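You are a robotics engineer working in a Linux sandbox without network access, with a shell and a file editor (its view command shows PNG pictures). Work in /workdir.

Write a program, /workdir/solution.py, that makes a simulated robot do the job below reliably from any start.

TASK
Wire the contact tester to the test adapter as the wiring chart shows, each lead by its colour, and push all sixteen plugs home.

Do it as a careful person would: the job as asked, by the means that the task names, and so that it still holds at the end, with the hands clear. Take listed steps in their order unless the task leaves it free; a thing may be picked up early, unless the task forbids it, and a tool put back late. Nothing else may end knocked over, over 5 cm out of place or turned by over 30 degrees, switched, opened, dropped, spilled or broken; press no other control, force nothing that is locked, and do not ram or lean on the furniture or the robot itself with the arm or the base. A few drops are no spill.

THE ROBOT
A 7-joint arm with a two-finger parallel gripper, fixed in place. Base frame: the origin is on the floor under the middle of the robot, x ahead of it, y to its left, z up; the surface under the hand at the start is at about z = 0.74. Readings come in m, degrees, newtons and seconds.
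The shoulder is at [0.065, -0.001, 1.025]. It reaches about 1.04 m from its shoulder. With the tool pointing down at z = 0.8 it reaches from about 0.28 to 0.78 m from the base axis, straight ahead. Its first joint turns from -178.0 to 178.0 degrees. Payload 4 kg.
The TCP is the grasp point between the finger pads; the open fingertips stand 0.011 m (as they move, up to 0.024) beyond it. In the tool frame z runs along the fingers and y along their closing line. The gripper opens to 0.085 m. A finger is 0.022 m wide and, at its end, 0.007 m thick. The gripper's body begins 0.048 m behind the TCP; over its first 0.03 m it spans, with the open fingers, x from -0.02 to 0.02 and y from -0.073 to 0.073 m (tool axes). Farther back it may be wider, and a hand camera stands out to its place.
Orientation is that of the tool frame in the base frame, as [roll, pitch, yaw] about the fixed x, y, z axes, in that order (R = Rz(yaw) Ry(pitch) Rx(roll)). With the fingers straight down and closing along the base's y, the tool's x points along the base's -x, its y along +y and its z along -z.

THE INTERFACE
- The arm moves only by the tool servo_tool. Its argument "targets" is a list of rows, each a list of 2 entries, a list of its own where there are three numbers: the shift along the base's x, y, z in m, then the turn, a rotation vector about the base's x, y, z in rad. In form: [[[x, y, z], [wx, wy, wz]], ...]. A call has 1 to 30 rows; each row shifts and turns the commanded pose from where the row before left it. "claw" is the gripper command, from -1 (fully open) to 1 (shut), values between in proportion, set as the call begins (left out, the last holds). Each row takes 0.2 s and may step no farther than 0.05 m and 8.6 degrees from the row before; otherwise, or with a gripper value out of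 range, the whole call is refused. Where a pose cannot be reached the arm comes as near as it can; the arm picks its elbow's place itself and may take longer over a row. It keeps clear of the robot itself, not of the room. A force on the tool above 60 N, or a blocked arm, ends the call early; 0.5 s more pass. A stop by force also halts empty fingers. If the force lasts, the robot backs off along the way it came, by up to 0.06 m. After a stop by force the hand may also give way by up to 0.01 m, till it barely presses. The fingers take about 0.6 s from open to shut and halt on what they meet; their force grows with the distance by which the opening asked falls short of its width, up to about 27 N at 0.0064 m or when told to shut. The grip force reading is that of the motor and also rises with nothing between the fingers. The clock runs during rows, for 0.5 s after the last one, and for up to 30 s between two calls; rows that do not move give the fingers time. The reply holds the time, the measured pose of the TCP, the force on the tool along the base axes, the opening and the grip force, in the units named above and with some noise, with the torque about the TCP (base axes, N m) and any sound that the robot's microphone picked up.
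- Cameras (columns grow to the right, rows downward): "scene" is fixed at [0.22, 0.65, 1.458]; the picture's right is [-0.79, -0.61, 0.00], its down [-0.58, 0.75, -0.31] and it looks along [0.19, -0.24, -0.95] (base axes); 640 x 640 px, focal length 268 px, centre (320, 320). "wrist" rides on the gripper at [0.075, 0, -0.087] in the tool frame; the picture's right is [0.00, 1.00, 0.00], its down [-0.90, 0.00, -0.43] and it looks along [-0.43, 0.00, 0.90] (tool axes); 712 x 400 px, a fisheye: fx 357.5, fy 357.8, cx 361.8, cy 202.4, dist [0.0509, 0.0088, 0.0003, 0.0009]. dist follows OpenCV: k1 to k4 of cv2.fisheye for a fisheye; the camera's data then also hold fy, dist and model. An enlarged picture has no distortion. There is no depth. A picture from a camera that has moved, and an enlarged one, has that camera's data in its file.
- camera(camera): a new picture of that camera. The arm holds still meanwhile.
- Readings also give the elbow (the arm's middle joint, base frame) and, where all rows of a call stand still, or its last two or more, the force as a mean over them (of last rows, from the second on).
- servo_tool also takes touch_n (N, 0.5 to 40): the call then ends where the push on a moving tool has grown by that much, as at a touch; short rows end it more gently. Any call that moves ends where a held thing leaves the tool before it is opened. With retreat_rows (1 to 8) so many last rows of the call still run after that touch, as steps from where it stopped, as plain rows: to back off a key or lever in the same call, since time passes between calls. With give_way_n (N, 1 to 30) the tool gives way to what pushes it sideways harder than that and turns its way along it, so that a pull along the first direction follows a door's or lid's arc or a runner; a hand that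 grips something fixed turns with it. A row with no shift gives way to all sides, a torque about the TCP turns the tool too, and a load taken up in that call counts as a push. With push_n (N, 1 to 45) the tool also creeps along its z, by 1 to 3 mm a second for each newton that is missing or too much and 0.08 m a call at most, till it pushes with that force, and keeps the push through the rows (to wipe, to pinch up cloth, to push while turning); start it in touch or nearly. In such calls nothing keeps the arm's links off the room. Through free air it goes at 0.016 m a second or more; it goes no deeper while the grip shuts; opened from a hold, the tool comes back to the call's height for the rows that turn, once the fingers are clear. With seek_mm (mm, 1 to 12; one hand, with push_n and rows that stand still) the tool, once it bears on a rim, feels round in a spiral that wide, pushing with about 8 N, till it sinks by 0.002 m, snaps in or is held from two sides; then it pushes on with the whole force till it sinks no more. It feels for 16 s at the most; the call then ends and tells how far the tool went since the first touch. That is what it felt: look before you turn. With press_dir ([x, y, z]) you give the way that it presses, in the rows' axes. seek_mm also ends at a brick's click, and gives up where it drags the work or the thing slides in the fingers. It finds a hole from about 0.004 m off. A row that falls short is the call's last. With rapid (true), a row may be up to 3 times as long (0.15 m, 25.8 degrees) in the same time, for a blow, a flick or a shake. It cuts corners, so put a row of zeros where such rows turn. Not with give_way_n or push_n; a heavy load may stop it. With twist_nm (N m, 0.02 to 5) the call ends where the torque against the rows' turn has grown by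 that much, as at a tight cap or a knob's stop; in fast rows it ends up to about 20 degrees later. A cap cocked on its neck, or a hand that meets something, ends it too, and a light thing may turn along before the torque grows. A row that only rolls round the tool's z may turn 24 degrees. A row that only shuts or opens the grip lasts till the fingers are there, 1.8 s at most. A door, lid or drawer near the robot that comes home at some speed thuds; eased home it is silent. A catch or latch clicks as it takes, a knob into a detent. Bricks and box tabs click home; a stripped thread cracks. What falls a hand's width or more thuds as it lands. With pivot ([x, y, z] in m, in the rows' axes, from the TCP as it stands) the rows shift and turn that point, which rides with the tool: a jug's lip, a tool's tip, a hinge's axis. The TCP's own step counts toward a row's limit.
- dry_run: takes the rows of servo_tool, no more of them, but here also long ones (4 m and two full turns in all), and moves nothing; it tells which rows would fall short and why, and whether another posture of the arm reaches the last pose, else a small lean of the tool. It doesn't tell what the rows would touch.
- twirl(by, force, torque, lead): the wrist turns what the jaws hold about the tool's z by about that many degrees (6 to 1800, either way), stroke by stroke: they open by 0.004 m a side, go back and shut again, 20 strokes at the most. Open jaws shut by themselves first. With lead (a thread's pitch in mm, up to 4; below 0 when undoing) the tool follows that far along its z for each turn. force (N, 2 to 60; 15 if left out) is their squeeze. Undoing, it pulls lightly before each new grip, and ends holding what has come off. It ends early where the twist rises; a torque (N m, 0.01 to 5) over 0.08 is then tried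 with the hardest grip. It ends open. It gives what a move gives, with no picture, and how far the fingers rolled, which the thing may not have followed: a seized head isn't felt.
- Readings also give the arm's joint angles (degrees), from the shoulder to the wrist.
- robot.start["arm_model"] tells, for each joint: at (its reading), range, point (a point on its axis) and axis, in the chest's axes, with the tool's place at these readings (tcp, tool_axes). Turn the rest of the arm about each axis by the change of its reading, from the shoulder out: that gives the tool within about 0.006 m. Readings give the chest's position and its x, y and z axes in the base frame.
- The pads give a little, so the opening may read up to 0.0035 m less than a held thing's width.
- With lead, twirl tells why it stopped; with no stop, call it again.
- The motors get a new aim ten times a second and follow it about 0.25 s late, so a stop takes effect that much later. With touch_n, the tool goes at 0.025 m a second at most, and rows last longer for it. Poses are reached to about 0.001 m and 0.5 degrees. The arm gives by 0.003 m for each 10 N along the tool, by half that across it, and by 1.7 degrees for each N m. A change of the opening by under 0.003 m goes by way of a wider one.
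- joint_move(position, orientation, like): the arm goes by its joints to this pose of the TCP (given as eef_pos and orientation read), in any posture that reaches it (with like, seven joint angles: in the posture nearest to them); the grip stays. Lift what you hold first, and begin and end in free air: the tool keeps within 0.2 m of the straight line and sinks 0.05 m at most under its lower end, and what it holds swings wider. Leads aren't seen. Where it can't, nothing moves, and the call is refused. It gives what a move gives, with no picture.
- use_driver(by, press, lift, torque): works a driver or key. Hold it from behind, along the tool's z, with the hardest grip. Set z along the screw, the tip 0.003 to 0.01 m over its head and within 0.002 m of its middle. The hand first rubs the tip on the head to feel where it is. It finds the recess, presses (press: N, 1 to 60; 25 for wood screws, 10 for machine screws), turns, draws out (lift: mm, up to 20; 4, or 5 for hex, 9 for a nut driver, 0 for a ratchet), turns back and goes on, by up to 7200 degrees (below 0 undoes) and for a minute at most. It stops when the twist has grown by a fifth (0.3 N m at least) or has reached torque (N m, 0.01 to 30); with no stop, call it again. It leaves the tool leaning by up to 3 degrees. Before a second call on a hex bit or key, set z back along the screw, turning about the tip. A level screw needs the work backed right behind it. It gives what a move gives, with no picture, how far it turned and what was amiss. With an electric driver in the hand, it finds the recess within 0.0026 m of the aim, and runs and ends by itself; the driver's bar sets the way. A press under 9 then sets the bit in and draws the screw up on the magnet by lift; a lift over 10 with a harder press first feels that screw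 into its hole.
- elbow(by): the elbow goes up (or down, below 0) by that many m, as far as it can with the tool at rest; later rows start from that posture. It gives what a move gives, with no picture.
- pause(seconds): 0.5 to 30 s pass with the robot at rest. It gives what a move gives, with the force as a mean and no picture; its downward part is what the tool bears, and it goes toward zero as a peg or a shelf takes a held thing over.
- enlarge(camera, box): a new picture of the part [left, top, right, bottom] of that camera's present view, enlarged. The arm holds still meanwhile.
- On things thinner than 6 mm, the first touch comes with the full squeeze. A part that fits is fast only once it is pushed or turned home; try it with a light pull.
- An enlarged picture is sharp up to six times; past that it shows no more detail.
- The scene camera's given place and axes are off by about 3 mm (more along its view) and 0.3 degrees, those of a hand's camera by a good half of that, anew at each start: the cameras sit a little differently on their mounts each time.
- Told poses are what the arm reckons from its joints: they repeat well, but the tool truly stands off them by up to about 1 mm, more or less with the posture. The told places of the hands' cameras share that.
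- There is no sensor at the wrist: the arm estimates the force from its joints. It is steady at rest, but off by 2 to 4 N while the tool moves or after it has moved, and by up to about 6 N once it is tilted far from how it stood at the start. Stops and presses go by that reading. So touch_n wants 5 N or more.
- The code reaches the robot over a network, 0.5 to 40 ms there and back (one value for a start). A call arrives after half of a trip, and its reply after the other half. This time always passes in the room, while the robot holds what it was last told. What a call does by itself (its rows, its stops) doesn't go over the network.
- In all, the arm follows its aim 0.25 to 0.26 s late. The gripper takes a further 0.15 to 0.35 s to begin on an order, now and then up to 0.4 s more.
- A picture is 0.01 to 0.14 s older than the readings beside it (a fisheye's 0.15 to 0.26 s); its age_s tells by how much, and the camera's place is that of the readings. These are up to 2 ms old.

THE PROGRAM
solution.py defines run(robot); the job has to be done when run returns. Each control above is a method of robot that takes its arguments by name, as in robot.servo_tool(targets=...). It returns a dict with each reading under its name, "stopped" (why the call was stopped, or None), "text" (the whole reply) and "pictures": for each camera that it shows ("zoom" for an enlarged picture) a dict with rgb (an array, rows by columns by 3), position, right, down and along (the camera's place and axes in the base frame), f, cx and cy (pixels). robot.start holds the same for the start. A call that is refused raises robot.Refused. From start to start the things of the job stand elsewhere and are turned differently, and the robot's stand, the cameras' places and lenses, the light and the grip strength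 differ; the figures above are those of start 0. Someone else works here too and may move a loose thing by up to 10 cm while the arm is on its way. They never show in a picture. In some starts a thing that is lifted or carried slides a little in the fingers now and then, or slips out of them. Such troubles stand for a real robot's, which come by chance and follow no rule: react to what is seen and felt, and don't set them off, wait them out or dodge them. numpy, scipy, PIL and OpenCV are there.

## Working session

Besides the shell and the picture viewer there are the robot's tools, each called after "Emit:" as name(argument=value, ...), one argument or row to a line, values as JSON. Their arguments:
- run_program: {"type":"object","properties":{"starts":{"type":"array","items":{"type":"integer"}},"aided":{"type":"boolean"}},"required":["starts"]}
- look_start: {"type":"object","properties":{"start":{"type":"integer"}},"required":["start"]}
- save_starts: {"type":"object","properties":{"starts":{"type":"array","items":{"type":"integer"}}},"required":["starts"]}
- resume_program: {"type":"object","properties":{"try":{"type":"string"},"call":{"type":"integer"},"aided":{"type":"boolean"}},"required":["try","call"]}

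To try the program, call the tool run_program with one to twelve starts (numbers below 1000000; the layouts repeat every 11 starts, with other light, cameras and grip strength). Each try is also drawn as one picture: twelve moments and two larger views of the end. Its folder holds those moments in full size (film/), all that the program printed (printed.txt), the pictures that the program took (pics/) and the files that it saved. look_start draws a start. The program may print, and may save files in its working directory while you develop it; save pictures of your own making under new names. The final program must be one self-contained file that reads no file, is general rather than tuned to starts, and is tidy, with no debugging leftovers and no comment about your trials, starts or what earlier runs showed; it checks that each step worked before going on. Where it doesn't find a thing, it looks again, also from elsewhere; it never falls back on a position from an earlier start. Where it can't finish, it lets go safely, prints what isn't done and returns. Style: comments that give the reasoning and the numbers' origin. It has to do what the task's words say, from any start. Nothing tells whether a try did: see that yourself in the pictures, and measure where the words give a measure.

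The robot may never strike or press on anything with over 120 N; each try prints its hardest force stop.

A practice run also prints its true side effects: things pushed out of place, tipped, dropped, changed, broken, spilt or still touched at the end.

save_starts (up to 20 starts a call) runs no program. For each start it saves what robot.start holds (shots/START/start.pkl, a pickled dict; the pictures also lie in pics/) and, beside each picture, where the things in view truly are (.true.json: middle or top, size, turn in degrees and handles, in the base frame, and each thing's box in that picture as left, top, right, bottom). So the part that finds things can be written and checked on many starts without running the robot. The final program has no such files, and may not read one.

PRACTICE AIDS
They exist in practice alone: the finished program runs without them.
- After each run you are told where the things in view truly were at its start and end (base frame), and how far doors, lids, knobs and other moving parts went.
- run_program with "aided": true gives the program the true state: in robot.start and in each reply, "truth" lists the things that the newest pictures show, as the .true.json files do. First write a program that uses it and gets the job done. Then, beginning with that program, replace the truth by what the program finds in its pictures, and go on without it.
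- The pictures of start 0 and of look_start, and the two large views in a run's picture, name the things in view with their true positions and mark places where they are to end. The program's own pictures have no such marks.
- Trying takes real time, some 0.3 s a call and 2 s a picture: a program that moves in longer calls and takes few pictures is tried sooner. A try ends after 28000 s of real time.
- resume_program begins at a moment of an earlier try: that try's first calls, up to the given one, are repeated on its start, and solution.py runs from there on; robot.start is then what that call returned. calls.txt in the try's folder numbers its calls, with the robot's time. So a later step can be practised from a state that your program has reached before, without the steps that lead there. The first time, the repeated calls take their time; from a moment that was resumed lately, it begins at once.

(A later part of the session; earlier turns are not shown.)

```bash
cd /workdir; ls; ls src dev runs; wc -l src/*; cat src/10_base.py src/15_shapes.py src/20_arm.py
```

```text
dev
pics
runs
shots
solution.py
src
start0
dev:
e1.py
e2.py
e3.py
e4.py
e5.py
e6.py
e7.py
frames.pkl
g1.py
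g2.py
g3.py
g4.py
g5.py
g6.py
g7.py
g8.py
g9.py
lg.sh
lib.py
lib0.py
mk.sh
picks.py
sh.py
show.sh
u.py

runs:
002_start5
003_start9
004_start9
005_start9
006_start9
007_start0
007_start16
007_start3
007_start6
008_start2
009_start0
009_start17
009_start3
010_start0
010_start17
010_start3
011_start0
011_start1
011_start17
011_start3

src:
10_base.py
15_shapes.py
20_arm.py
25_see.py
30_bench.py
40_plugs.py
50_work.py
90_dev.py
  133 src/10_base.py
   80 src/15_shapes.py
  207 src/20_arm.py
   90 src/25_see.py
  122 src/30_bench.py
  234 src/40_plugs.py
  378 src/50_work.py
   35 src/90_dev.py
 1279 total
import collections
import itertools

import cv2
import numpy as np
from scipy import ndimage
from scipy.optimize import least_squares, linear_sum_assignment
from scipy.spatial.transform import Rotation

# ---------------------------------------------------------------------------
# The equipment. Lengths are in m, measured by triangulation in enlarged
# pictures. Bench frame: the origin is on the mat under socket 1, x runs along
# the socket rows toward the adapter, y toward the chart, z up.
# ---------------------------------------------------------------------------
EX, EY, UP = np.eye(3)
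PANEL_Z = 0.050                     # top of both boxes
RING_R = 0.009                      # coloured ring round a socket
SOCKETS = {name: np.array([0.042 * (i % 4) + 0.200 * (i // 8), -0.066 * (i % 8 // 4), PANEL_Z])
           for i, name in enumerate("12345678ABCDEFGH")}
PANEL_MIDDLE = np.mean(list(SOCKETS.values()), axis=0)
# The paints, as RGB in neutral light; the tester's rings show them in this order.
PAINTS = {"red": (200, 45, 45), "blue": (45, 85, 200), "yellow": (220, 190, 45),
          "green": (45, 150, 75), "white": (220, 222, 228), "black": (42, 42, 46),
          "orange": (230, 115, 45), "purple": (110, 55, 170)}


class Trouble(Exception):
    """A step didn't work; the caller may look again and repeat it."""


def unit(v):
    v = np.asarray(v, float)
    return v / (np.linalg.norm(v, axis=-1, keepdims=True) + 1e-12)


def norm(v):
    return np.linalg.norm(v, axis=-1)


def dot(a, b):
    return np.sum(a * b, axis=-1)


def turn(vector):
    """Rotation matrix of a rotation vector."""
    return Rotation.from_rotvec(vector).as_matrix()


def turn_of(matrix):
    """Rotation vector of a rotation matrix."""
    return Rotation.from_matrix(matrix).as_rotvec()


def level(heading):
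    """Level unit vector with this heading (degrees from x toward y)."""
    a = np.radians(heading)
    return np.stack([np.cos(a), np.sin(a), np.zeros_like(a)], axis=-1)


def heading_of(v):
    return np.degrees(np.arctan2(v[..., 1], v[..., 0]))


def wrap(degrees):
    return (degrees + 180) % 360 - 180


def tool_axes(heading, dip):
    """Tool axes (as columns) for fingers that point `dip` degrees below the level
    direction `heading` and close level. Below a dip of 90 the camera is on top."""
    h, d = level(heading), np.radians(dip)[..., None]
    x, z = h * np.sin(d) + UP * np.cos(d), h * np.cos(d) - UP * np.sin(d)
    return np.stack([x, np.cross(z, x), z], axis=-1)


def grid(*axes):
    """Every combination of the given values, one flat array for each axis."""
    return [a.ravel() for a in np.meshgrid(*axes, indexing="ij")]


def sample(image, px):
    """Bilinear values of an image at pixel places (pixel centres lie at +0.5)."""
    flat = (px.reshape(-1, 2) - 0.5).astype(np.float32)
    count = len(flat)
    flat = np.pad(flat, ((0, -count % 1024), (0, 0))).reshape(-1, 1024, 2)  # remap limits a side
    out = cv2.remap(image, flat, None, cv2.INTER_LINEAR, borderMode=cv2.BORDER_CONSTANT)
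    return out.reshape((-1,) + image.shape[2:])[:count].reshape(px.shape[:-1] + image.shape[2:])


def blur(image, sigma):
    return cv2.GaussianBlur(image.astype(np.float32), (0, 0), sigma)


class View:
    """A picture without distortion, and its camera (axes: right, down, along as columns)."""

    def __init__(self, picture, place, axes):
        self.rgb, self.f = picture["rgb"], picture["f"]
        self.centre = np.array([picture["cx"], picture["cy"]])
        self.place, self.axes = place, axes
        self.tool = None        # a wrist view's tool pose (place, axes) ...
        self.opening = None     # ... and finger opening
        self.known, self.neutral, self.paints = None, None, {}      # kept by paint_map

    def pixel(self, points):
        q = (points - self.place) @ self.axes
        return self.centre + self.f * q[..., :2] / np.maximum(q[..., 2:], 1e-3)

    def ray(self, px):
        q = (np.asarray(px, float) - self.centre) / self.f
        return unit(np.concatenate([q, np.ones_like(q[..., :1])], axis=-1) @ self.axes.T)

    def at_height(self, px, z):
        ray = self.ray(px)
        return self.place + ray * ((z - self.place[2]) / ray[..., 2])[..., None]

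    def inside(self, points, border=2):
        px = self.pixel(points)
        return np.all((px > border) & (px < np.array(self.rgb.shape[1::-1]) - border), axis=-1)

    def plan(self, xs, ys, z, image=None):
        """The picture (or a map of its size) laid on the level plane at height z."""
        x, y = np.meshgrid(xs, ys)
        points = np.stack([x, y, np.full_like(x, z)], axis=-1)
        return sample(self.rgb if image is None else image, self.pixel(points))


def told_pose(picture):
    """A camera's place and axes in the base frame, as the robot tells them."""
    axes = np.column_stack([picture[k] for k in ("right", "down", "along")])
    return np.array(picture["position"], float), Rotation.from_matrix(axes).as_matrix()


# ---------------------------------------------------------------------------
# Shapes, for keeping clear. A box is (x0, y0, z0, x1, y1, z1).
# ---------------------------------------------------------------------------
BODY_HALF, BODY_SIDE, BODY_ROUND = 0.016, 0.0065, 0.003     # a plug's 32 x 13 x 13 mm body
PIN_END, TAIL_END = 0.034, -0.026   # along its axis, from the middle of the body
MAT = (-0.42, -0.20, -1.0, 0.75, 0.31, 0.0)
TESTER = (-0.027, -0.124, 0.0, 0.153, 0.096, PANEL_Z)
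ADAPTER = (0.173, -0.124, 0.0, 0.353, 0.096, PANEL_Z)
FURNITURE = np.array([MAT, TESTER, ADAPTER,
                      (0.193, 0.030, 0.0, 0.333, 0.090, 0.070),     # the adapter's contact block
                      (-1.50, -0.25, -0.05, -0.44, 0.31, 0.10),     # the next bench and its trays
                      (-1.50, 0.29, -1.0, 1.50, 1.00, 2.0),         # wall behind, with its sill
                      (0.75, -2.00, -1.0, 1.50, 1.00, 2.0)])        # wall on the right
CHART_CORNER = np.array([-0.052, 0.115, 0.0])   # lower left
CHART_WIDTH, CHART_HEIGHT = 0.425, 0.31
CHART_UP = unit([0, 0.165, 0.26])
CORNERS = np.array(list(itertools.product((0, 3), (1, 4), (2, 5))))


def fingertip(opening):
    """How far the fingertips stand beyond the TCP: they swing on 57 mm links."""
    return 0.024 - 0.057 + np.sqrt(0.057 ** 2 - (opening / 2 - 0.006) ** 2)


def finger_boxes(opening):
    """Pad, its backing and the linkage of both fingers, in the tool frame."""
    y, z = opening / 2, fingertip(opening)
    one = np.array([(-0.011, y, z - 0.038, 0.011, y + 0.007, z),
                    (-0.0075, y + 0.007, z - 0.038, 0.0075, y + 0.017, z - 0.009),
                    (-0.014, y, z - 0.058, 0.014, y + 0.030, z - 0.038),
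                    (-0.020, y * 0.6 + 0.002, -0.06, 0.020, 0.064 + y * 0.25, z - 0.058)])
    return np.vstack([one, one[:, [0, 4, 2, 3, 1, 5]] * [1, -1, 1, 1, -1, 1]])


def hand_boxes(opening):
    return np.vstack([finger_boxes(opening),
                      [(-0.030, -0.070, -0.090, 0.030, 0.070, -0.060),      # knuckles
                       (-0.040, -0.040, -0.310, 0.040, 0.040, -0.090),      # body and wrist
                       (0.065, -0.014, -0.118, 0.097, 0.014, -0.087),       # camera
                       (-0.053, -0.016, -0.123, -0.030, 0.016, -0.084),     # block opposite it
                       (0.040, -0.046, -0.165, 0.082, 0.046, -0.140)]])     # the wrist's own module


def box_distance(points, boxes):
    """Distance from points to the nearest of some boxes; below 0 inside."""
    nearest = np.inf
    for box in np.atleast_2d(boxes).astype(np.float32):
        x, y, z = (np.maximum(box[i] - points[..., i], points[..., i] - box[i + 3]) for i in range(3))
        outside = np.sqrt(sum(np.maximum(d, 0) ** 2 for d in (x, y, z)))
        nearest = np.minimum(nearest, outside + np.minimum(np.maximum(np.maximum(x, y), z), 0))
    return nearest


def room_at(points):
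    """Distance from points to the fixed things. The chart may be loose, so it gets 1 cm more."""
    q = points - CHART_CORNER
    chart = np.maximum(q @ np.cross(EX, CHART_UP), abs(q[..., 0] - CHART_WIDTH / 2) - CHART_WIDTH / 2)
    return np.minimum(box_distance(points, FURNITURE), chart - 0.01)


def clearance(p, R, opening):
    """Room between the hand and the fixed things, for tool poses. The pads may come close;
    parts farther back are given a margin that grows to 2 cm."""
    points = np.vstack([np.column_stack(grid(*[
        np.linspace(box[i], box[i + 3], 2 + int((box[i + 3] - box[i]) / 0.036)) for i in range(3)]))
        for box in hand_boxes(opening)])
    margin = np.clip(-0.1 * points[:, 2], 0, 0.02)
    placed = p[..., None, :] + points @ np.swapaxes(R, -1, -2)
    return np.min(room_at(placed.astype(np.float32)) - margin, axis=-1)


def crowding(p, R, boxes, points):
    """How many of the points lie in or within 1 mm of tool-frame boxes, for each tool pose."""
    counts = np.zeros(len(p))
    for i in range(0, len(p) if len(points) else 0, 200):
        local = ((points - p[i:i + 200, None]) @ R[i:i + 200]).astype(np.float32)
        counts[i:i + 200] = np.sum(box_distance(local, boxes) < 0.001, axis=1)
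    return counts


# ---------------------------------------------------------------------------
# The arm, commanded in the bench frame
# ---------------------------------------------------------------------------
FULL_OPENING = 0.085
ROW_SHIFT, ROW_TURN = 0.045, 8.0    # just under the limits of a servo row


class Arm:
    def __init__(self, robot):
        self.robot = robot
        self.origin, self.frame = np.zeros(3), np.eye(3)    # the bench, in the base frame
        self.take(robot.start)
        # Rows count from the commanded pose, so that is kept beside the measured one.
        self.aim_base = self.pose_base
        self.lens = robot.start["pictures"]["wrist"]
        place, axes = told_pose(self.lens)
        p, R = self.pose_base
        self.told_mount = R.T @ (place - p), R.T @ axes     # wrist camera in the tool frame
        self.mount = self.told_mount
        model = robot.start["arm_model"]
        joints = np.array(model["point"]) + robot.start["chest position"]
        self.shoulder_base = np.array([*joints[0, :2], joints[1, 2]])
        self.upper = norm(joints[3] - joints[1])
        self.fore = norm(joints[5] - joints[3])
        self.hand = norm(np.array(model["tcp"]) - model["point"][5])

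    def take(self, reply):
        self.reply = reply
        self.pose_base = (np.array(reply["eef_pos"], float),
                          Rotation.from_euler("xyz", reply["orientation"], degrees=True).as_matrix())
        self.opening = reply["gripper_width"]
        self.joints = np.array(reply["joint angles"], float)

    def to_bench(self, p, R):
        return (p - self.origin) @ self.frame, self.frame.T @ R

    def to_base(self, p, R):
        return self.origin + self.frame @ p, self.frame @ R

    @property
    def pose(self):
        return self.to_bench(*self.pose_base)

    @property
    def aim(self):
        return self.to_bench(*self.aim_base)

    @property
    def shoulder(self):
        return (self.shoulder_base - self.origin) @ self.frame

    @property
    def force(self):
        return np.array(self.reply.get("mean force", self.reply["contact_force"])) @ self.frame

    # ----- reach -----

    def posture(self, p, R):
        """For tool poses: the distance from shoulder to wrist, and the seven joint angles
        (degrees) with the elbow straight up and the wrist bent forward."""
        x, z = R[..., 0], R[..., 2]
        line = p - self.hand * z - self.shoulder
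        reach, line = norm(line), unit(line)
        side = unit(np.cross(UP, line))
        lift, bend = (np.arccos(np.clip((reach ** 2 + a ** 2 - b ** 2) / (2 * reach * a), -1, 1))
                      for a, b in [(self.upper, self.fore), (self.fore, self.upper)])
        fore = line * np.cos(bend)[..., None] - np.cross(line, side) * np.sin(bend)[..., None]
        hinge = unit(np.cross(fore, z))
        return reach, np.degrees([
            np.radians(heading_of(line @ self.frame.T)), np.arccos(line[..., 2]) - lift,
            0 * reach, lift + bend,
            np.arctan2(dot(np.cross(hinge, side), fore), dot(side, hinge)),
            np.arccos(np.clip(dot(fore, z), -1, 1)),
            np.arctan2(dot(x, hinge), dot(x, np.cross(z, hinge)))])

    def ease(self, p, R):
        """How far tool poses stay inside the arm's range: below 0 is out of it, 1 is ample.
        A nearly straight wrist counts as out, because joints 5 and 7 whirl round there."""
        reach, (*_, j5, j6, j7) = self.posture(p, R)
        return np.minimum.reduce([(self.upper + self.fore - 0.012 - reach) / 0.05,
                                  (reach - 0.27) / 0.05,    # the elbow's stop is at 0.245
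                                  (112 - j6) / 15, (j6 - 15) / 15, (150 - abs(j5)) / 25,
                                  (160 - abs(j7)) / 25, np.ones_like(reach)])

    def lean_and_roll(self, p, R):
        """Splits an orientation into its lean from straight down (a rotation vector) and its
        heading, the latter unwrapped round the arm's own direction as joint 7 demands."""
        axis = np.cross(-UP, R[:, 2])
        lean = unit(axis) * np.arctan2(norm(axis), -R[2, 2])
        outward = 90 + wrap(heading_of(p - self.hand * R[:, 2] - self.shoulder) - 90)
        expected = outward + self.posture(p, R)[1][6]
        return lean, expected + wrap(heading_of(turn(-lean) @ R[:, 0]) - expected)

    def path(self, stations, point=(0, 0, 0), step=ROW_SHIFT, start=None):
        """Poses, a row apart, through the stations. `point` (tool frame) moves in straight
        lines, and the tool rolls the way round that spares joint 7 its stop."""
        poses = [start or self.aim]
        for p1, R1 in stations:
            p0, R0 = poses[-1]
            (lean0, roll0), (lean1, roll1) = self.lean_and_roll(p0, R0), self.lean_and_roll(p1, R1)
            if norm(turn_of(R1 @ R0.T)) < 0.2:
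                roll1 = roll0 + wrap(roll1 - roll0)
            angle = np.hypot(np.degrees(norm(lean1 - lean0)), roll1 - roll0)
            for count in itertools.count(max(1, int(max(norm(p1 - p0) / step, angle / ROW_TURN)))):
                t = np.linspace(0, 1, count + 1)[:, None]
                Rs = turn(lean0 + t * (lean1 - lean0)) @ tool_axes(
                    roll0 + t[:, 0] * (roll1 - roll0), np.full(count + 1, 90.0))
                ps = (1 - t) * (p0 + R0 @ point) + t * (p1 + R1 @ point) - Rs @ point
                turns = np.degrees(norm(turn_of(Rs[1:] @ Rs[:-1].transpose(0, 2, 1))))
                if norm(np.diff(ps, axis=0)).max() <= step * 1.05 and turns.max() <= ROW_TURN * 1.05:
                    break
            poses += list(zip(ps[1:], Rs[1:]))
        return poses[1:]

    def rows(self, poses):
        poses = [self.aim_base] + [self.to_base(*pose) for pose in poses]
        return [[(p1 - p0).tolist(), turn_of(R1 @ R0.T).tolist()]
                for (p0, R0), (p1, R1) in zip(poses, poses[1:])]

    def can_follow(self, poses):
        """Asks the robot itself whether it would reach all these poses."""
        keep = np.unique(np.linspace(len(poses) - 1, 0, 30).round().astype(int))
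        try:
            return "would fall short" not in self.robot.dry_run(
                targets=self.rows([poses[i] for i in keep]))
        except self.robot.Refused:
            return False

    # ----- moving -----

    def follow(self, poses, opening=None, rest=0, **options):
        """Runs through the poses and `rest` still rows. Returns why it stopped early, or None."""
        poses = list(poses) + [poses[-1] if len(poses) else self.aim] * rest
        if opening is not None:
            options["claw"] = float(np.clip(1 - 2 * opening / FULL_OPENING, -1, 1))
        self.heard = ""
        for first in range(0, len(poses), 30):
            part, before = poses[first:first + 30], self.aim
            self.take(self.robot.servo_tool(targets=self.rows(part), **options))
            self.heard += str(self.reply.get("heard", ""))
            if self.reply["stopped"]:
                self.aim_base = self.pose_base
                return self.reply["stopped"]
            self.aim_base = self.to_base(*part[-1])
        return None

    def travel(self, stations, point=(0, 0, 0), step=ROW_SHIFT, rest=1, **options):
        """Goes through free air. The arm lets its elbow sag sideways as the hand turns, so long
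        ways go in stretches with the elbow raised again after each."""
        poses = self.path(stations, point, step)
        stretches = np.array_split(np.arange(len(poses)), -(-len(poses) // 14))
        for stretch in stretches:
            stopped = self.follow([poses[i] for i in stretch],
                                  rest=rest if stretch is stretches[-1] else 0, **options)
            (p, R), (aim_p, aim_R) = self.pose, self.aim
            if stopped or norm(p - aim_p) > 0.006 or norm(turn_of(R @ aim_R.T)) > 0.06:
                log("SHORT", p, aim_p, self.joints, self.force, self.reply["text"][:300])  #D
                self.aim_base = self.pose_base
                raise Trouble(f"the arm didn't get there ({stopped or 'it fell short'})")
            if abs(self.joints[2]) > 30 and p[2] > 0.06:
                self.take(self.robot.elbow(by=0.3))

    def unload(self):
        """Brings the commanded pose back to the measured one, so that the arm stops pressing."""
        self.follow([self.pose])

    def move(self, p, R=None, step=ROW_SHIFT, **options):
        station = np.asarray(p, float), self.aim[1] if R is None else R
        return self.follow(self.path([station], step=step), **options)

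    def grip(self, opening):
        self.follow([], opening=opening, rest=1)

    # ----- looking -----

    def wrist_view(self, picture):
        """Places a wrist picture by the calibrated mount instead of the told one."""
        place, axes = told_pose(picture)
        R = axes @ self.told_mount[1].T
        p, R = self.to_bench(place - R @ self.told_mount[0], R)
        view = View(picture, p + R @ self.mount[0], R @ self.mount[1])
        view.tool, view.opening = (p, R), self.opening
        return view

    def snap(self, target, size):
        """An enlarged wrist picture, `size` fisheye pixels wide, round a point."""
        p, R = self.pose
        q = ((target - p) @ R - self.mount[0]) @ self.mount[1]
        angle = np.arctan2(norm(q[:2]), q[2])
        px = unit(q[:2]) * self.lens["f"] * angle * (1 + self.lens["dist"][0] * angle ** 2)
        px += self.lens["cx"], self.lens["cy"]
        limit = np.array(self.lens["rgb"].shape[1::-1]) - size
        left, top = np.clip(px - size / 2, 0, limit).astype(int).tolist()
        reply = self.robot.enlarge(camera="wrist", box=[left, top, left + size, top + size])
        return reply["pictures"]["zoom"]

    def look(self, target, size=400):
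        return self.wrist_view(self.snap(target, size))

    def viewpoint(self, target, distance, R, above=0.0):
        """The tool pose with axes R whose camera sees `target` from that distance, `above`
        degrees over the middle of its picture (the fingers fill the lower part)."""
        a = np.radians(above)
        sight = self.mount[1] @ [0, -np.sin(a), np.cos(a)]
        return target - R @ (self.mount[0] + distance * sight), R
```

```bash
cd /workdir; cat src/25_see.py src/30_bench.py
```

```text
# ---------------------------------------------------------------------------
# Fitting by edges and by colours
# ---------------------------------------------------------------------------
def climb(score, x, steps, halvings):
    """Pattern search for a maximum. `score` takes an array with a parameter set in each row."""
    moves = np.array(list(itertools.product((0, -1, 1), repeat=len(x))))
    moves = moves[np.count_nonzero(moves, axis=1) <= 3] * np.asarray(steps)
    for _ in range(halvings + 1):
        for _ in range(12):
            values = score(x + moves)
            x = x + moves[values.argmax()]
            if values.argmax() == 0:
                break
        moves = moves / 2
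    return x, values.max()


def edge_map(view, sigma):
    """Colour gradients, scaled so that a step by a tenth of the brightness gives about 1."""
    gy, gx = np.gradient(blur(np.log(view.rgb + 25.0), sigma), axis=(0, 1))
    gain = np.float32(25 * np.hypot(sigma, 1))
    return gx * gain, gy * gain


def edge_support(view, edges, points, normals):
    """0 to 1 for each point: is there an edge across this (unit) normal in the picture?"""
    px = view.pixel(points)
    n = unit(view.pixel(points + 0.0005 * normals) - px).astype(np.float32)
    gx, gy = sample(edges[0], px), sample(edges[1], px)
    across = norm(gx * n[..., :1] + gy * n[..., 1:])
    along = norm(gy * n[..., :1] - gx * n[..., 1:])
    strength = np.maximum(across - along, 0)
    return strength / (strength + 2)


def ramp(x, zero, one):
    return np.clip((x - zero) / (one - zero), 0, 1)


def in_sight(view):
    """1 where a wrist picture shows the room, 0 where the fingers are in the way."""
    mask = np.ones(view.rgb.shape[:2], np.float32)
    p, R = view.tool
    for box in finger_boxes(view.opening):
        px = view.pixel(p + box[CORNERS] @ R.T)
        cv2.fillConvexPoly(mask, cv2.convexHull(px.astype(np.int32)), 0)
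    return cv2.erode(mask, np.ones((7, 7)))


def balanced(view):
    """The picture in neutral light, judged by the bench's large surfaces of known colour."""
    surfaces = [((-0.40, -0.06), (-0.18, 0.28), 0, (107, 150, 154)),
                ((0.39, 0.72), (-0.18, 0.28), 0, (107, 150, 154)),
                ((-0.06, 0.39), (-0.19, -0.15), 0, (107, 150, 154)),
                ((-0.02, 0.145), (-0.11, 0.03), PANEL_Z, (218, 213, 199)),
                ((0.18, 0.345), (-0.11, 0.02), PANEL_Z, (160, 163, 177))]
    gains, weights = [np.zeros(3)], [1e-9]
    for xs, ys, z, colour in surfaces:
        points = np.column_stack(grid(np.arange(*xs, 0.004), np.arange(*ys, 0.004), [z]))
        px = view.pixel(points)
        px = px[sample(view.known, px) > 0.99]
        if len(px) > 10:
            gains.append(np.log(colour / (np.median(sample(view.rgb, px), axis=0) + 0.5)))
            weights.append(float(len(px)) ** 2)
    return blur(view.rgb, 0.8) * np.exp(np.average(gains, 0, weights)).astype(np.float32)


def paint_map(view, colour):
    """0 to 1 for each pixel: is it of this lead's colour? The plugs' sheen adds white, which
    leaves the hue as it is, so hue decides; white and black are the greyless extremes."""
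    if not view.paints:
        view.known = in_sight(view)
        view.neutral = balanced(view)
    if colour not in view.paints:
        hue, saturation, value = cv2.split(cv2.cvtColor(view.neutral, cv2.COLOR_RGB2HSV))
        red, _, blue = cv2.split(blur(view.neutral, 1) + 1)
        if colour == "white":       # the tester is cream: 9 % less blue than red
            fit = ramp(value, 120, 145) * ramp(saturation, 0.2, 0.13) * ramp(blue / red, 0.935, 0.965)
        elif colour == "black":     # shadows on the mat are dark too, but stay teal
            fit = np.maximum(ramp(value, 125, 100) * ramp(saturation, 0.26, 0.17), ramp(value, 32, 22))
        else:
            low, high, pale = {"red": (-22, 10, 0.35), "orange": (12, 35, 0.45),
                               "yellow": (38, 68, 0.45), "green": (105, 162, 0.28),
                               "blue": (208, 242, 0.33), "purple": (250, 300, 0.28)}[colour]
            off = abs(wrap(hue - (low + high) / 2)) - (high - low) / 2
            fit = ramp(off, 2, -2) * ramp(saturation, pale - 0.06, pale + 0.06) * ramp(value, 35, 55)
        view.paints[colour] = (fit * view.known).astype(np.float32)
    return view.paints[colour]


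# ---------------------------------------------------------------------------
# Finding the bench and calibrating the wrist camera on its sockets
# ---------------------------------------------------------------------------
MAT_HEIGHT = 0.74       # "about", says the job; the calibration refines it


def find_panel(picture):
    """The bench's origin and frame, to about 1 cm, from the pattern of the sixteen rings in
    a scene picture."""
    cell, half = 0.003, 66      # a ring is 6 cells wide; the pattern fits in 132 cells

    def spots(rgb):
        light = np.log(rgb.astype(np.float32) + 15)
        return np.clip(blur(light, 1) - blur(light, 3.5), -0.25, 0.25)

    xs, ys = np.arange(-0.4, 1.1, cell), np.arange(-1.0, 1.0, cell)     # the arm's reach
    seen = spots(View(picture, *told_pose(picture)).plan(xs, ys, MAT_HEIGHT + PANEL_Z))

    def match(heading):
        frame = turn(np.radians(heading) * UP)
        pattern = np.full((2 * half, 2 * half, 3), (190, 190, 180), np.uint8)
        for socket, paint in zip(SOCKETS.values(), list(PAINTS.values()) + [(80, 80, 78)] * 8):
            at = ((frame @ (socket - PANEL_MIDDLE))[:2] / cell + half) * 16
            cv2.circle(pattern, at.astype(int).tolist(), int(RING_R / cell * 16), paint, -1,
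                       cv2.LINE_AA, 4)
        _, score, _, (i, j) = cv2.minMaxLoc(cv2.matchTemplate(seen, spots(pattern), cv2.TM_CCORR))
        middle = np.array([xs[i + half], ys[j + half], MAT_HEIGHT + PANEL_Z])
        return score, heading, middle - frame @ PANEL_MIDDLE, frame

    rough = max(match(heading) for heading in range(-180, 180, 3))[1]
    return max(match(rough + d) for d in np.arange(-2, 2.1, 0.5))[2:]


def find_ring(view, near, search):
    """The pixel of the socket whose ring lies within `search` of a point, or None."""
    cell = 0.00025
    offsets = np.arange(-round((search + 0.012) / cell), round((search + 0.012) / cell) + 1) * cell
    if not view.inside(near + level(np.arange(0, 360, 45.0)) * (search + 0.012)).all():
        return None
    patch = blur(np.log(view.plan(near[0] + offsets, near[1] + offsets, near[2]) + 20.0), 1)
    gy, gx = np.gradient(patch, axis=(0, 1))
    # Edge directions as doubled angles, so that light-to-dark and dark-to-light count alike.
    edges = np.sum((gx + 1j * gy) ** 2, axis=2)
    edges /= abs(edges) + 0.03 ** 2
    around = np.add.outer(1j * np.arange(-47, 48), np.arange(-47, 48)) * cell
    weight = np.exp(-((abs(around) - RING_R) / 0.0005) ** 2)
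    circle = weight / weight.sum() * np.exp(2j * np.angle(around))
    fit = cv2.matchTemplate(*[np.dstack([a.real, a.imag]).astype(np.float32)
                              for a in (edges, circle)], cv2.TM_CCORR)
    if fit.max() < 0.55:        # under about three quarters of the rim are in sight
        return None
    j, i = ndimage.center_of_mass(np.maximum(fit - 0.8 * fit.max(), 0))
    return view.pixel(near + [offsets[47] + i * cell, offsets[47] + j * cell, 0])


def camera_by_fingers(pictures, mount):
    """The camera's place in the tool frame, from the grey flanks of the wide open finger pads.
    They lie at x = 11 mm, from 1.6 to 6.5 mm behind the gripping faces, and are 37.5 mm long."""
    tip, face = fingertip(FULL_OPENING), 0.04265
    marks = [((0.011, side * (face + y), tip - z), EY) for side in (-1, 1)
             for y in (0.0016, 0.0065) for z in np.linspace(0.008, 0.035, 6)]
    marks += [((0.011, side * (face + y), tip - z), UP) for side in (-1, 1)
              for y in np.linspace(0.0022, 0.006, 4) for z in (0.0047, 0.0375)]
    points, normals = np.array(marks).transpose(1, 0, 2)
    views = [View(picture, *mount) for picture in pictures]

    def scorer(sigma):
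        maps = [edge_map(view, sigma) for view in views]
        # An edge's normal in the picture is square to the edge and to the line of sight.
        across = unit(np.cross(np.cross(normals, EX), points - mount[0]))
        return lambda x: np.mean([edge_support(view, edges, points - x[:, None], across).mean(axis=1)
                                  for view, edges in zip(views, maps)], axis=0)

    tries = np.column_stack(grid(*[np.arange(-0.006, 0.0061, 0.0005)] * 3))
    shift, value = climb(scorer(1.0), tries[scorer(2.0)(tries).argmax()], [0.0003] * 3, 3)
    log("fingers", mount[0], mount[0] + shift, value)  #D
    return mount[0] + shift


def adjust(arm, sightings):
    """Fits the bench's pose and the camera's aim to sightings (picture, socket, pixel). Each
    picture may be off a little by itself, as the arm is. Returns the median error in pixels."""
    origin, frame = arm.origin, arm.frame
    pictures = {id(picture): picture for picture, _, _ in sightings}

    def errors(x):
        arm.origin, arm.frame = origin + x[:3], turn(x[3] * UP) @ frame
        arm.mount = arm.mount[0], turn(x[4:7]) @ arm.told_mount[1]
        views = {key: arm.wrist_view(picture) for key, picture in pictures.items()}
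        offsets = dict(zip(pictures, x[7:].reshape(-1, 3)))
        misses = [views[id(picture)].pixel(socket + offsets[id(picture)]) - px
                  for picture, socket, px in sightings]
        # Weighed against a pixel: 0.2 degrees of the told aim, 0.7 mm of the told place.
        return np.concatenate([*misses, x[4:7] / 0.0035, x[7:] / 0.0007])

    best = least_squares(errors, np.zeros(7 + 3 * len(pictures)), x_scale=0.001, loss="soft_l1").x
    log("   offs", (best[4:] * 1000).round(1))  #D
    return np.median(norm(errors(best)[:2 * len(sightings)].reshape(-1, 2)))


def calibrate(arm, scene):
    """Sets the arm's bench frame and camera mount from views of the sockets."""
    arm.origin, arm.frame = find_panel(scene)
    sightings, pictures = [], []
    for heading, dip in [(140, 75), (90, 72), (40, 75)]:
        arm.travel([arm.viewpoint(PANEL_MIDDLE, 0.32, tool_axes(heading, dip), above=6)],
                   opening=FULL_OPENING, rest=2)
        pictures.append(arm.snap(PANEL_MIDDLE, 400))
        view = arm.wrist_view(pictures[-1])
        search = 0.005 if sightings else 0.018
        found = [(pictures[-1], socket, find_ring(view, socket, search)) for socket in SOCKETS.values()]
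        sightings += [sighting for sighting in found if sighting[2] is not None]
        if len(sightings) < 8:
            raise Trouble("the sockets aren't where the scene camera suggested")
        adjust(arm, sightings)
    arm.mount = camera_by_fingers(pictures, arm.mount), arm.mount[1]
    error = adjust(arm, sightings)
    log("calib", len(sightings), error, arm.origin, heading_of(arm.frame[:, 0]), arm.shoulder)  #D
    if len(sightings) < 24 or error > 1.5:
        raise Trouble("the wrist camera's views of the sockets don't agree")
```

```bash
cd /workdir; cat src/40_plugs.py
```

```text
# ---------------------------------------------------------------------------
# Plugs in pictures
# ---------------------------------------------------------------------------
class Plug:
    """The middle of a plug's body, and the unit vector toward its pin."""

    def __init__(self, centre, axis, score=0.0):
        self.centre, self.axis, self.score = centre, axis, score

    def at(self, s):
        return self.centre + s * self.axis

    def in_tool(self, p, R):
        return Plug((self.centre - p) @ R, self.axis @ R)

    def distance(self, points):
        q = points - self.centre
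        return norm(q - np.clip(q @ self.axis, TAIL_END, PIN_END)[..., None] * self.axis)

    def __repr__(self): return "Plug(%s h%.0f up%.0f s%.2f)" % ((self.centre * 1000).round(1), heading_of(self.axis), np.degrees(np.arcsin(self.axis[2])), self.score)  #D


def probes(along, across):
    return np.array([(*s, side * w, side * d) for s in along for w, d in across for side in (-1, 1)])


# Where a plug's outline must (True) and mustn't show its colour. A place is given along the
# axis and across it, each as (multiple of the body's apparent half size, metres added).
OUTLINE = [(True, probes([(-0.6, 0), (-0.2, 0), (0.2, 0), (0.6, 0)], [(1, -0.0012), (0.3, 0)])),
           (False, probes([(-0.6, 0), (-0.2, 0), (0.2, 0), (0.6, 0)], [(1, 0.0014)])),
           (True, probes([(1, -0.0015), (-1, 0.002)], [(0.5, 0)])),
           (False, probes([(1, 0.0015), (1, 0.004)], [(0, 0.0034)])),       # beside the pin
           (True, probes([(0, -0.021), (0, -0.024)], [(0, 0.002)])),        # the tail
           (False, probes([(-1, -0.003), (-1, -0.007)], [(0, 0.006)])),
           (True, probes([(0, -0.029), (0, -0.032), (0, -0.036)], [(0, 0)]))]   # the wire


def plug_scorer(views, colour):
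    """A function of centres and axes that tells how well (0 to 1) the views show such a plug."""
    maps = [np.dstack([blur(paint_map(view, colour), 0.0006 * view.f / view.place[2]), view.known])
            for view in views]
    table = np.vstack([places for _, places in OUTLINE])
    cuts = np.cumsum([0] + [len(places) for _, places in OUTLINE[:-1]])
    wanted = np.array([present for present, _ in OUTLINE])

    def score(centres, axes, least_views=2):
        total, count = 0.0, 0.0
        side = unit(np.cross(UP + 1e-3 * EX, axes))     # plugs come to rest on a flat
        for view, image in zip(views, maps):
            sight = unit(centres - view.place)
            across = np.cross(axes, sight)
            sine, across = np.maximum(norm(across), 0.3), unit(across)
            width = BODY_ROUND + (BODY_SIDE - BODY_ROUND) * (
                abs(dot(across, side)) + abs(dot(across, np.cross(axes, side))))
            length = BODY_HALF - BODY_ROUND + (
                BODY_ROUND + (width - BODY_ROUND) * abs(dot(axes, sight))) / sine
            s = table[:, 0] * length[:, None] + table[:, 1]
            w = table[:, 2] * width[:, None] + table[:, 3]
            points = centres[:, None] + s[..., None] * axes[:, None] + w[..., None] * across[:, None]
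            seen = sample(image, view.pixel(points))
            sums = np.add.reduceat(seen, cuts, axis=1)
            share = np.minimum((sums[..., 0] + 0.05) / (sums[..., 1] + 0.1), 1)
            fit = np.prod(0.1 + 0.9 * np.where(wanted, share, 1 - share), axis=1) ** 0.5
            weight = ramp(seen[..., 1].mean(axis=1), 0.7, 0.9)
            total, count = total + weight * np.log(fit), count + weight
        return np.exp(total / (count + 1e-6)) * ramp(count, least_views - 1, least_views)

    return score


def sunk(centres, axes):
    """How deep plugs in these poses would stick in the fixed things."""
    s, radius = np.array([(PIN_END, 0.001), (0.012, BODY_SIDE), (-0.012, BODY_SIDE), (TAIL_END, 0.002)]).T
    return np.max(radius - room_at(centres[:, None] + s[:, None] * axes[:, None]), axis=1)


def refine_plug(score, plug, reach=0.002):
    """The best pose near a guess. Height and tilt show only weakly from above, so a plug that
    fits nearly as well lying flat on the mat or on a box is taken to do so."""
    side = unit(np.cross(UP + 1e-3 * EX, plug.axis))
    swings = np.array([side, np.cross(plug.axis, side)])

    def free(x):
        centres, axes = x[:, :3], unit(plug.axis + x[:, 3:] @ swings)
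        return score(centres, axes) * ramp(sunk(centres, axes), 0.012, 0.001)

    x, value = climb(free, np.append(plug.centre, [0, 0]), [reach, reach, 2 * reach, 0.1, 0.2], 3)
    plug = Plug(x[:3], unit(plug.axis + x[3:] @ swings), value)
    z = BODY_SIDE + PANEL_Z * (plug.centre[2] > PANEL_Z)
    if abs(plug.centre[2] - z) < 0.01 and abs(plug.axis[2]) < 0.6:
        x, value = climb(lambda x: score(np.insert(x[:, :2], 2, z, axis=1), level(x[:, 2])),
                         np.append(plug.centre[:2], heading_of(plug.axis)), [reach, reach, 6], 3)
        if value > plug.score - 0.05:
            return Plug(np.append(x[:2], z), level(x[2]), value)
    return plug


def find_plugs(views, colour):
    """The loose plugs of a colour that two or more views show, in any pose, the best first."""
    score, guesses = plug_scorer(views, colour), []
    view = views[0]
    mask = cv2.morphologyEx((paint_map(view, colour) > 0.5).astype(np.uint8), cv2.MORPH_CLOSE,
                            np.ones((3, 3)))
    depth = cv2.distanceTransform(mask, cv2.DIST_L2, 5)
    scale = view.f * abs(view.axes[2, 2]) / view.place[2]   # pixels per metre on the mat
    # A plug is a patch too thick for a wire and too thin for a box or the chart.
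    thick = (depth > 0.0033 * scale) & (ndimage.maximum_filter(depth, int(0.016 * scale)) < 0.014 * scale)
    peaks = blur(depth * thick, 0.005 * scale)
    rows, columns = np.nonzero(thick & (peaks == ndimage.maximum_filter(peaks, int(0.012 * scale))))
    heading, rise = grid(np.arange(0, 360, 12.0), np.radians([-80, -60, -40, -20, 0, 20, 45]))
    axes = np.tile(level(heading) * np.cos(rise)[:, None] + UP * np.sin(rise)[:, None], (4, 1))
    shifts = np.repeat([-0.006, -0.002, 0.002, 0.006], len(heading))[:, None] * axes
    solid = [blur(paint_map(v, colour), 0.003 * scale) + 0.6 * (1 - v.known) for v in views[1:]]
    spots = np.column_stack([columns, rows]) + 0.5
    for spot in spots[np.unique(spots // (0.006 * scale), axis=0, return_index=True)[1]]:
        line = view.at_height(spot, np.arange(-0.3, 0.14, 0.003))
        agree = np.mean([sample(image, v.pixel(line)) for v, image in zip(views[1:], solid)], axis=0)
        agree *= room_at(line) > -0.003
        tops = np.nonzero((agree == ndimage.maximum_filter(agree, 9)) & (agree > 0.55))[0]
        for centre in line[tops[np.argsort(-agree[tops])[:3]]]:
            values = score(centre + shifts, axes) * ramp(sunk(centre + shifts, axes), 0.016, 0.005)
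            best = values.argmax()
            guesses.append(Plug(centre + shifts[best], axes[best], values[best]))
    guesses = sorted(guesses, key=lambda plug: -plug.score)[:12]
    found, plugs = [refine_plug(score, guess) for guess in guesses if guess.score > 0.15], []
    for plug in sorted(found, key=lambda plug: -plug.score):
        # A patch in a picture can belong to one plug only.
        if plug.score > 0.4 and all(norm(v.pixel(plug.centre) - v.pixel(other.centre)) > 0.008 * scale
                                    for other in plugs for v in views):
            plugs.append(plug)
    return plugs


class Clutter:
    """Points of the wires and of the plugs that lie on the mat. Only what all views show in the
    same place counts, which leaves out wires in the air."""

    def __init__(self, views):
        xs, ys = np.arange(MAT[0], MAT[3], 0.0015), np.arange(MAT[1], MAT[4], 0.0015)
        leads = [np.max([paint_map(view, colour) for colour in PAINTS], axis=0) for view in views]

        def lying(z, grow):
            known = np.array([view.plan(xs, ys, z, view.known) > 0.99 for view in views])
            lead = np.array([cv2.dilate(view.plan(xs, ys, z, image), np.ones((grow, grow))) > 0.5
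                             for view, image in zip(views, leads)])
            return (np.all(lead | ~known, axis=0) & known.any(axis=0)).astype(np.uint8)

        def points(mask, z):
            j, i = np.nonzero(mask[::2, ::2])
            found = np.column_stack([xs[2 * i], ys[2 * j], np.full(len(i), z)])
            return found[room_at(found + 0.01 * UP) > 0.002]

        disc = cv2.getStructuringElement(cv2.MORPH_ELLIPSE, (7, 7))
        self.wires = points(lying(0.002, 2), 0.003)
        bodies = cv2.morphologyEx(lying(BODY_SIDE, 1), cv2.MORPH_OPEN, disc)
        self.plugs = points(bodies, 2 * BODY_SIDE - 0.001)

    def around(self, plug):
        """Wire points and plug points, without those of this plug and of its wire's start."""
        stub = Plug(plug.at(-0.03), plug.axis)
        return [points[(plug.distance(points) > 0.0105) & (stub.distance(points) > 0.007)]
                for points in (self.wires, self.plugs)]


def pitched(pitch):
    """Tool-frame unit vector, `pitch` degrees from the tool's z toward its x."""
    return level(pitch)[..., [1, 2, 0]]


def pitch_of(held):
    return np.degrees(np.arctan2(held.axis[0], held.axis[2]))


def held_outline(roll):
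    """The outline of a held plug as the wrist camera sees it from behind, as points on spheres:
    (along the axis, across, toward the camera, radius, bearing from the pin, weight). The pads
    hide the body's flanks. `roll` is how far it is turned from lying flat against them."""
    half = [(PIN_END - 0.0014, 0, 0, 0.0013, b, 3) for b in (8, 25, 45)]
    half += [(s, 0, 0, 0.0019, 90, 0.7) for s in (0.023, 0.026, 0.029)]
    half += [(s, 0, 0, np.interp(s, (TAIL_END, -BODY_HALF), (0.00275, 0.0045)), 100, 1.5)
             for s in (-0.020, -0.0225, -0.025)]
    half += [(TAIL_END, 0.00275 * np.sin(a), -0.00275 * np.cos(a), 0, 150, 2) for a in (0.9, 1.05)]
    points = half + [(s, -y, h, radius, -b, weight) for s, y, h, radius, b, weight in half]
    end, r = BODY_HALF - BODY_ROUND, BODY_ROUND
    corners = (BODY_SIDE - r) * np.sqrt(2) * level(roll + np.array([45.0, 135, 225, 315]))[:, :2]
    slant = 0.4     # cosine of the angle between the line of sight and the axis
    for b in (20, 45, -20, -45, 130, 150, -130, -150):
        across, ahead = np.sin(np.radians(b)), np.cos(np.radians(b))
        points.append((np.sign(ahead) * end, *corners[np.argmax(corners @ [across, slant * ahead])], r, b, 1.5))
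    tilt = -np.degrees(np.arctan(slant * np.tan(np.radians(roll))))
    points += [(end, *q, r, tilt, 3) for q in np.linspace(corners[0], corners[1], 6)]
    return np.array(points).T


def measure_held(view, guess, play, depth_known=False):
    """The pose of the held plug in the tool frame. The pads leave it two shifts and a swivel;
    the place of its tip and the apparent lengths of pin and body fix these. `play` scales how
    far from the guess it is sought."""
    p, R = view.tool
    eye, start = (view.place - p) @ R, guess.at(PIN_END)
    away = unit((start - eye) * [1, 0, 1])
    doubt = np.array([0.012, 0.0005 if depth_known else 0.004, 8, 0.003, 0.2]) * play

    def pose(x):
        tip = start + x[:, :1] * np.cross(EY, away) + x[:, 1:2] * away + x[:, 3:4] * EY
        axis = unit(pitched(pitch_of(guess) + x[:, 2]) + (guess.axis[1] + x[:, 4:]) * EY)
        return tip - PIN_END * axis, axis

    def score(x, edges, outline):
        s, y, h, radius, bearing, weight = (row[:, None] for row in outline)
        centre, axis = (a[:, None] for a in pose(x))
        toward = unit(np.cross(EY, axis))
        spheres = centre + s * axis + y * np.cross(axis, toward) + h * toward
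        sight = unit(spheres - eye)
        across = unit(np.cross(sight, axis))
        normals = np.cos(np.radians(bearing)) * np.cross(across, sight) + np.sin(np.radians(bearing)) * across
        support = edge_support(view, edges, p + (spheres + radius * normals) @ R.T, normals @ R.T)
        return support @ weight[:, 0] / weight.sum() - 0.02 * norm(x / doubt) ** 2

    mm = 0.001 * view.f / norm(guess.centre - eye)
    coarse, fine = edge_map(view, 0.35 * mm), edge_map(view, 0.13 * mm)
    tries = np.column_stack(grid(*[np.arange(-round(n * play), round(n * play) + 1) * step for n, step
                                   in [(10, 0.0005), (2, 0.002), (3, 2.5)]], [0], [0]))
    # A plug caught by two edges holds the fingers wider apart.
    roll = 45 - np.degrees(np.arccos(np.clip(view.opening / (2 * BODY_SIDE), 1, np.sqrt(2)) / np.sqrt(2)))
    results = []
    for outline in map(held_outline, (roll, -roll) if roll > 5 else (0,)):
        for x in tries[np.argsort(-score(tries, coarse, outline))[:6]]:
            x, _ = climb(lambda x: score(x, coarse, outline), x, [0.0002, 0.0007, 1.2, 0.0003, 0.01], 0)
            results.append(climb(lambda x: score(x, fine, outline), x, [0.0001, 0.0005, 0.9, 0.0001, 0.004], 2))
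    x, value = max(results, key=lambda result: result[1])
    return Plug(*(a[0] for a in pose(x[None])), value)
```

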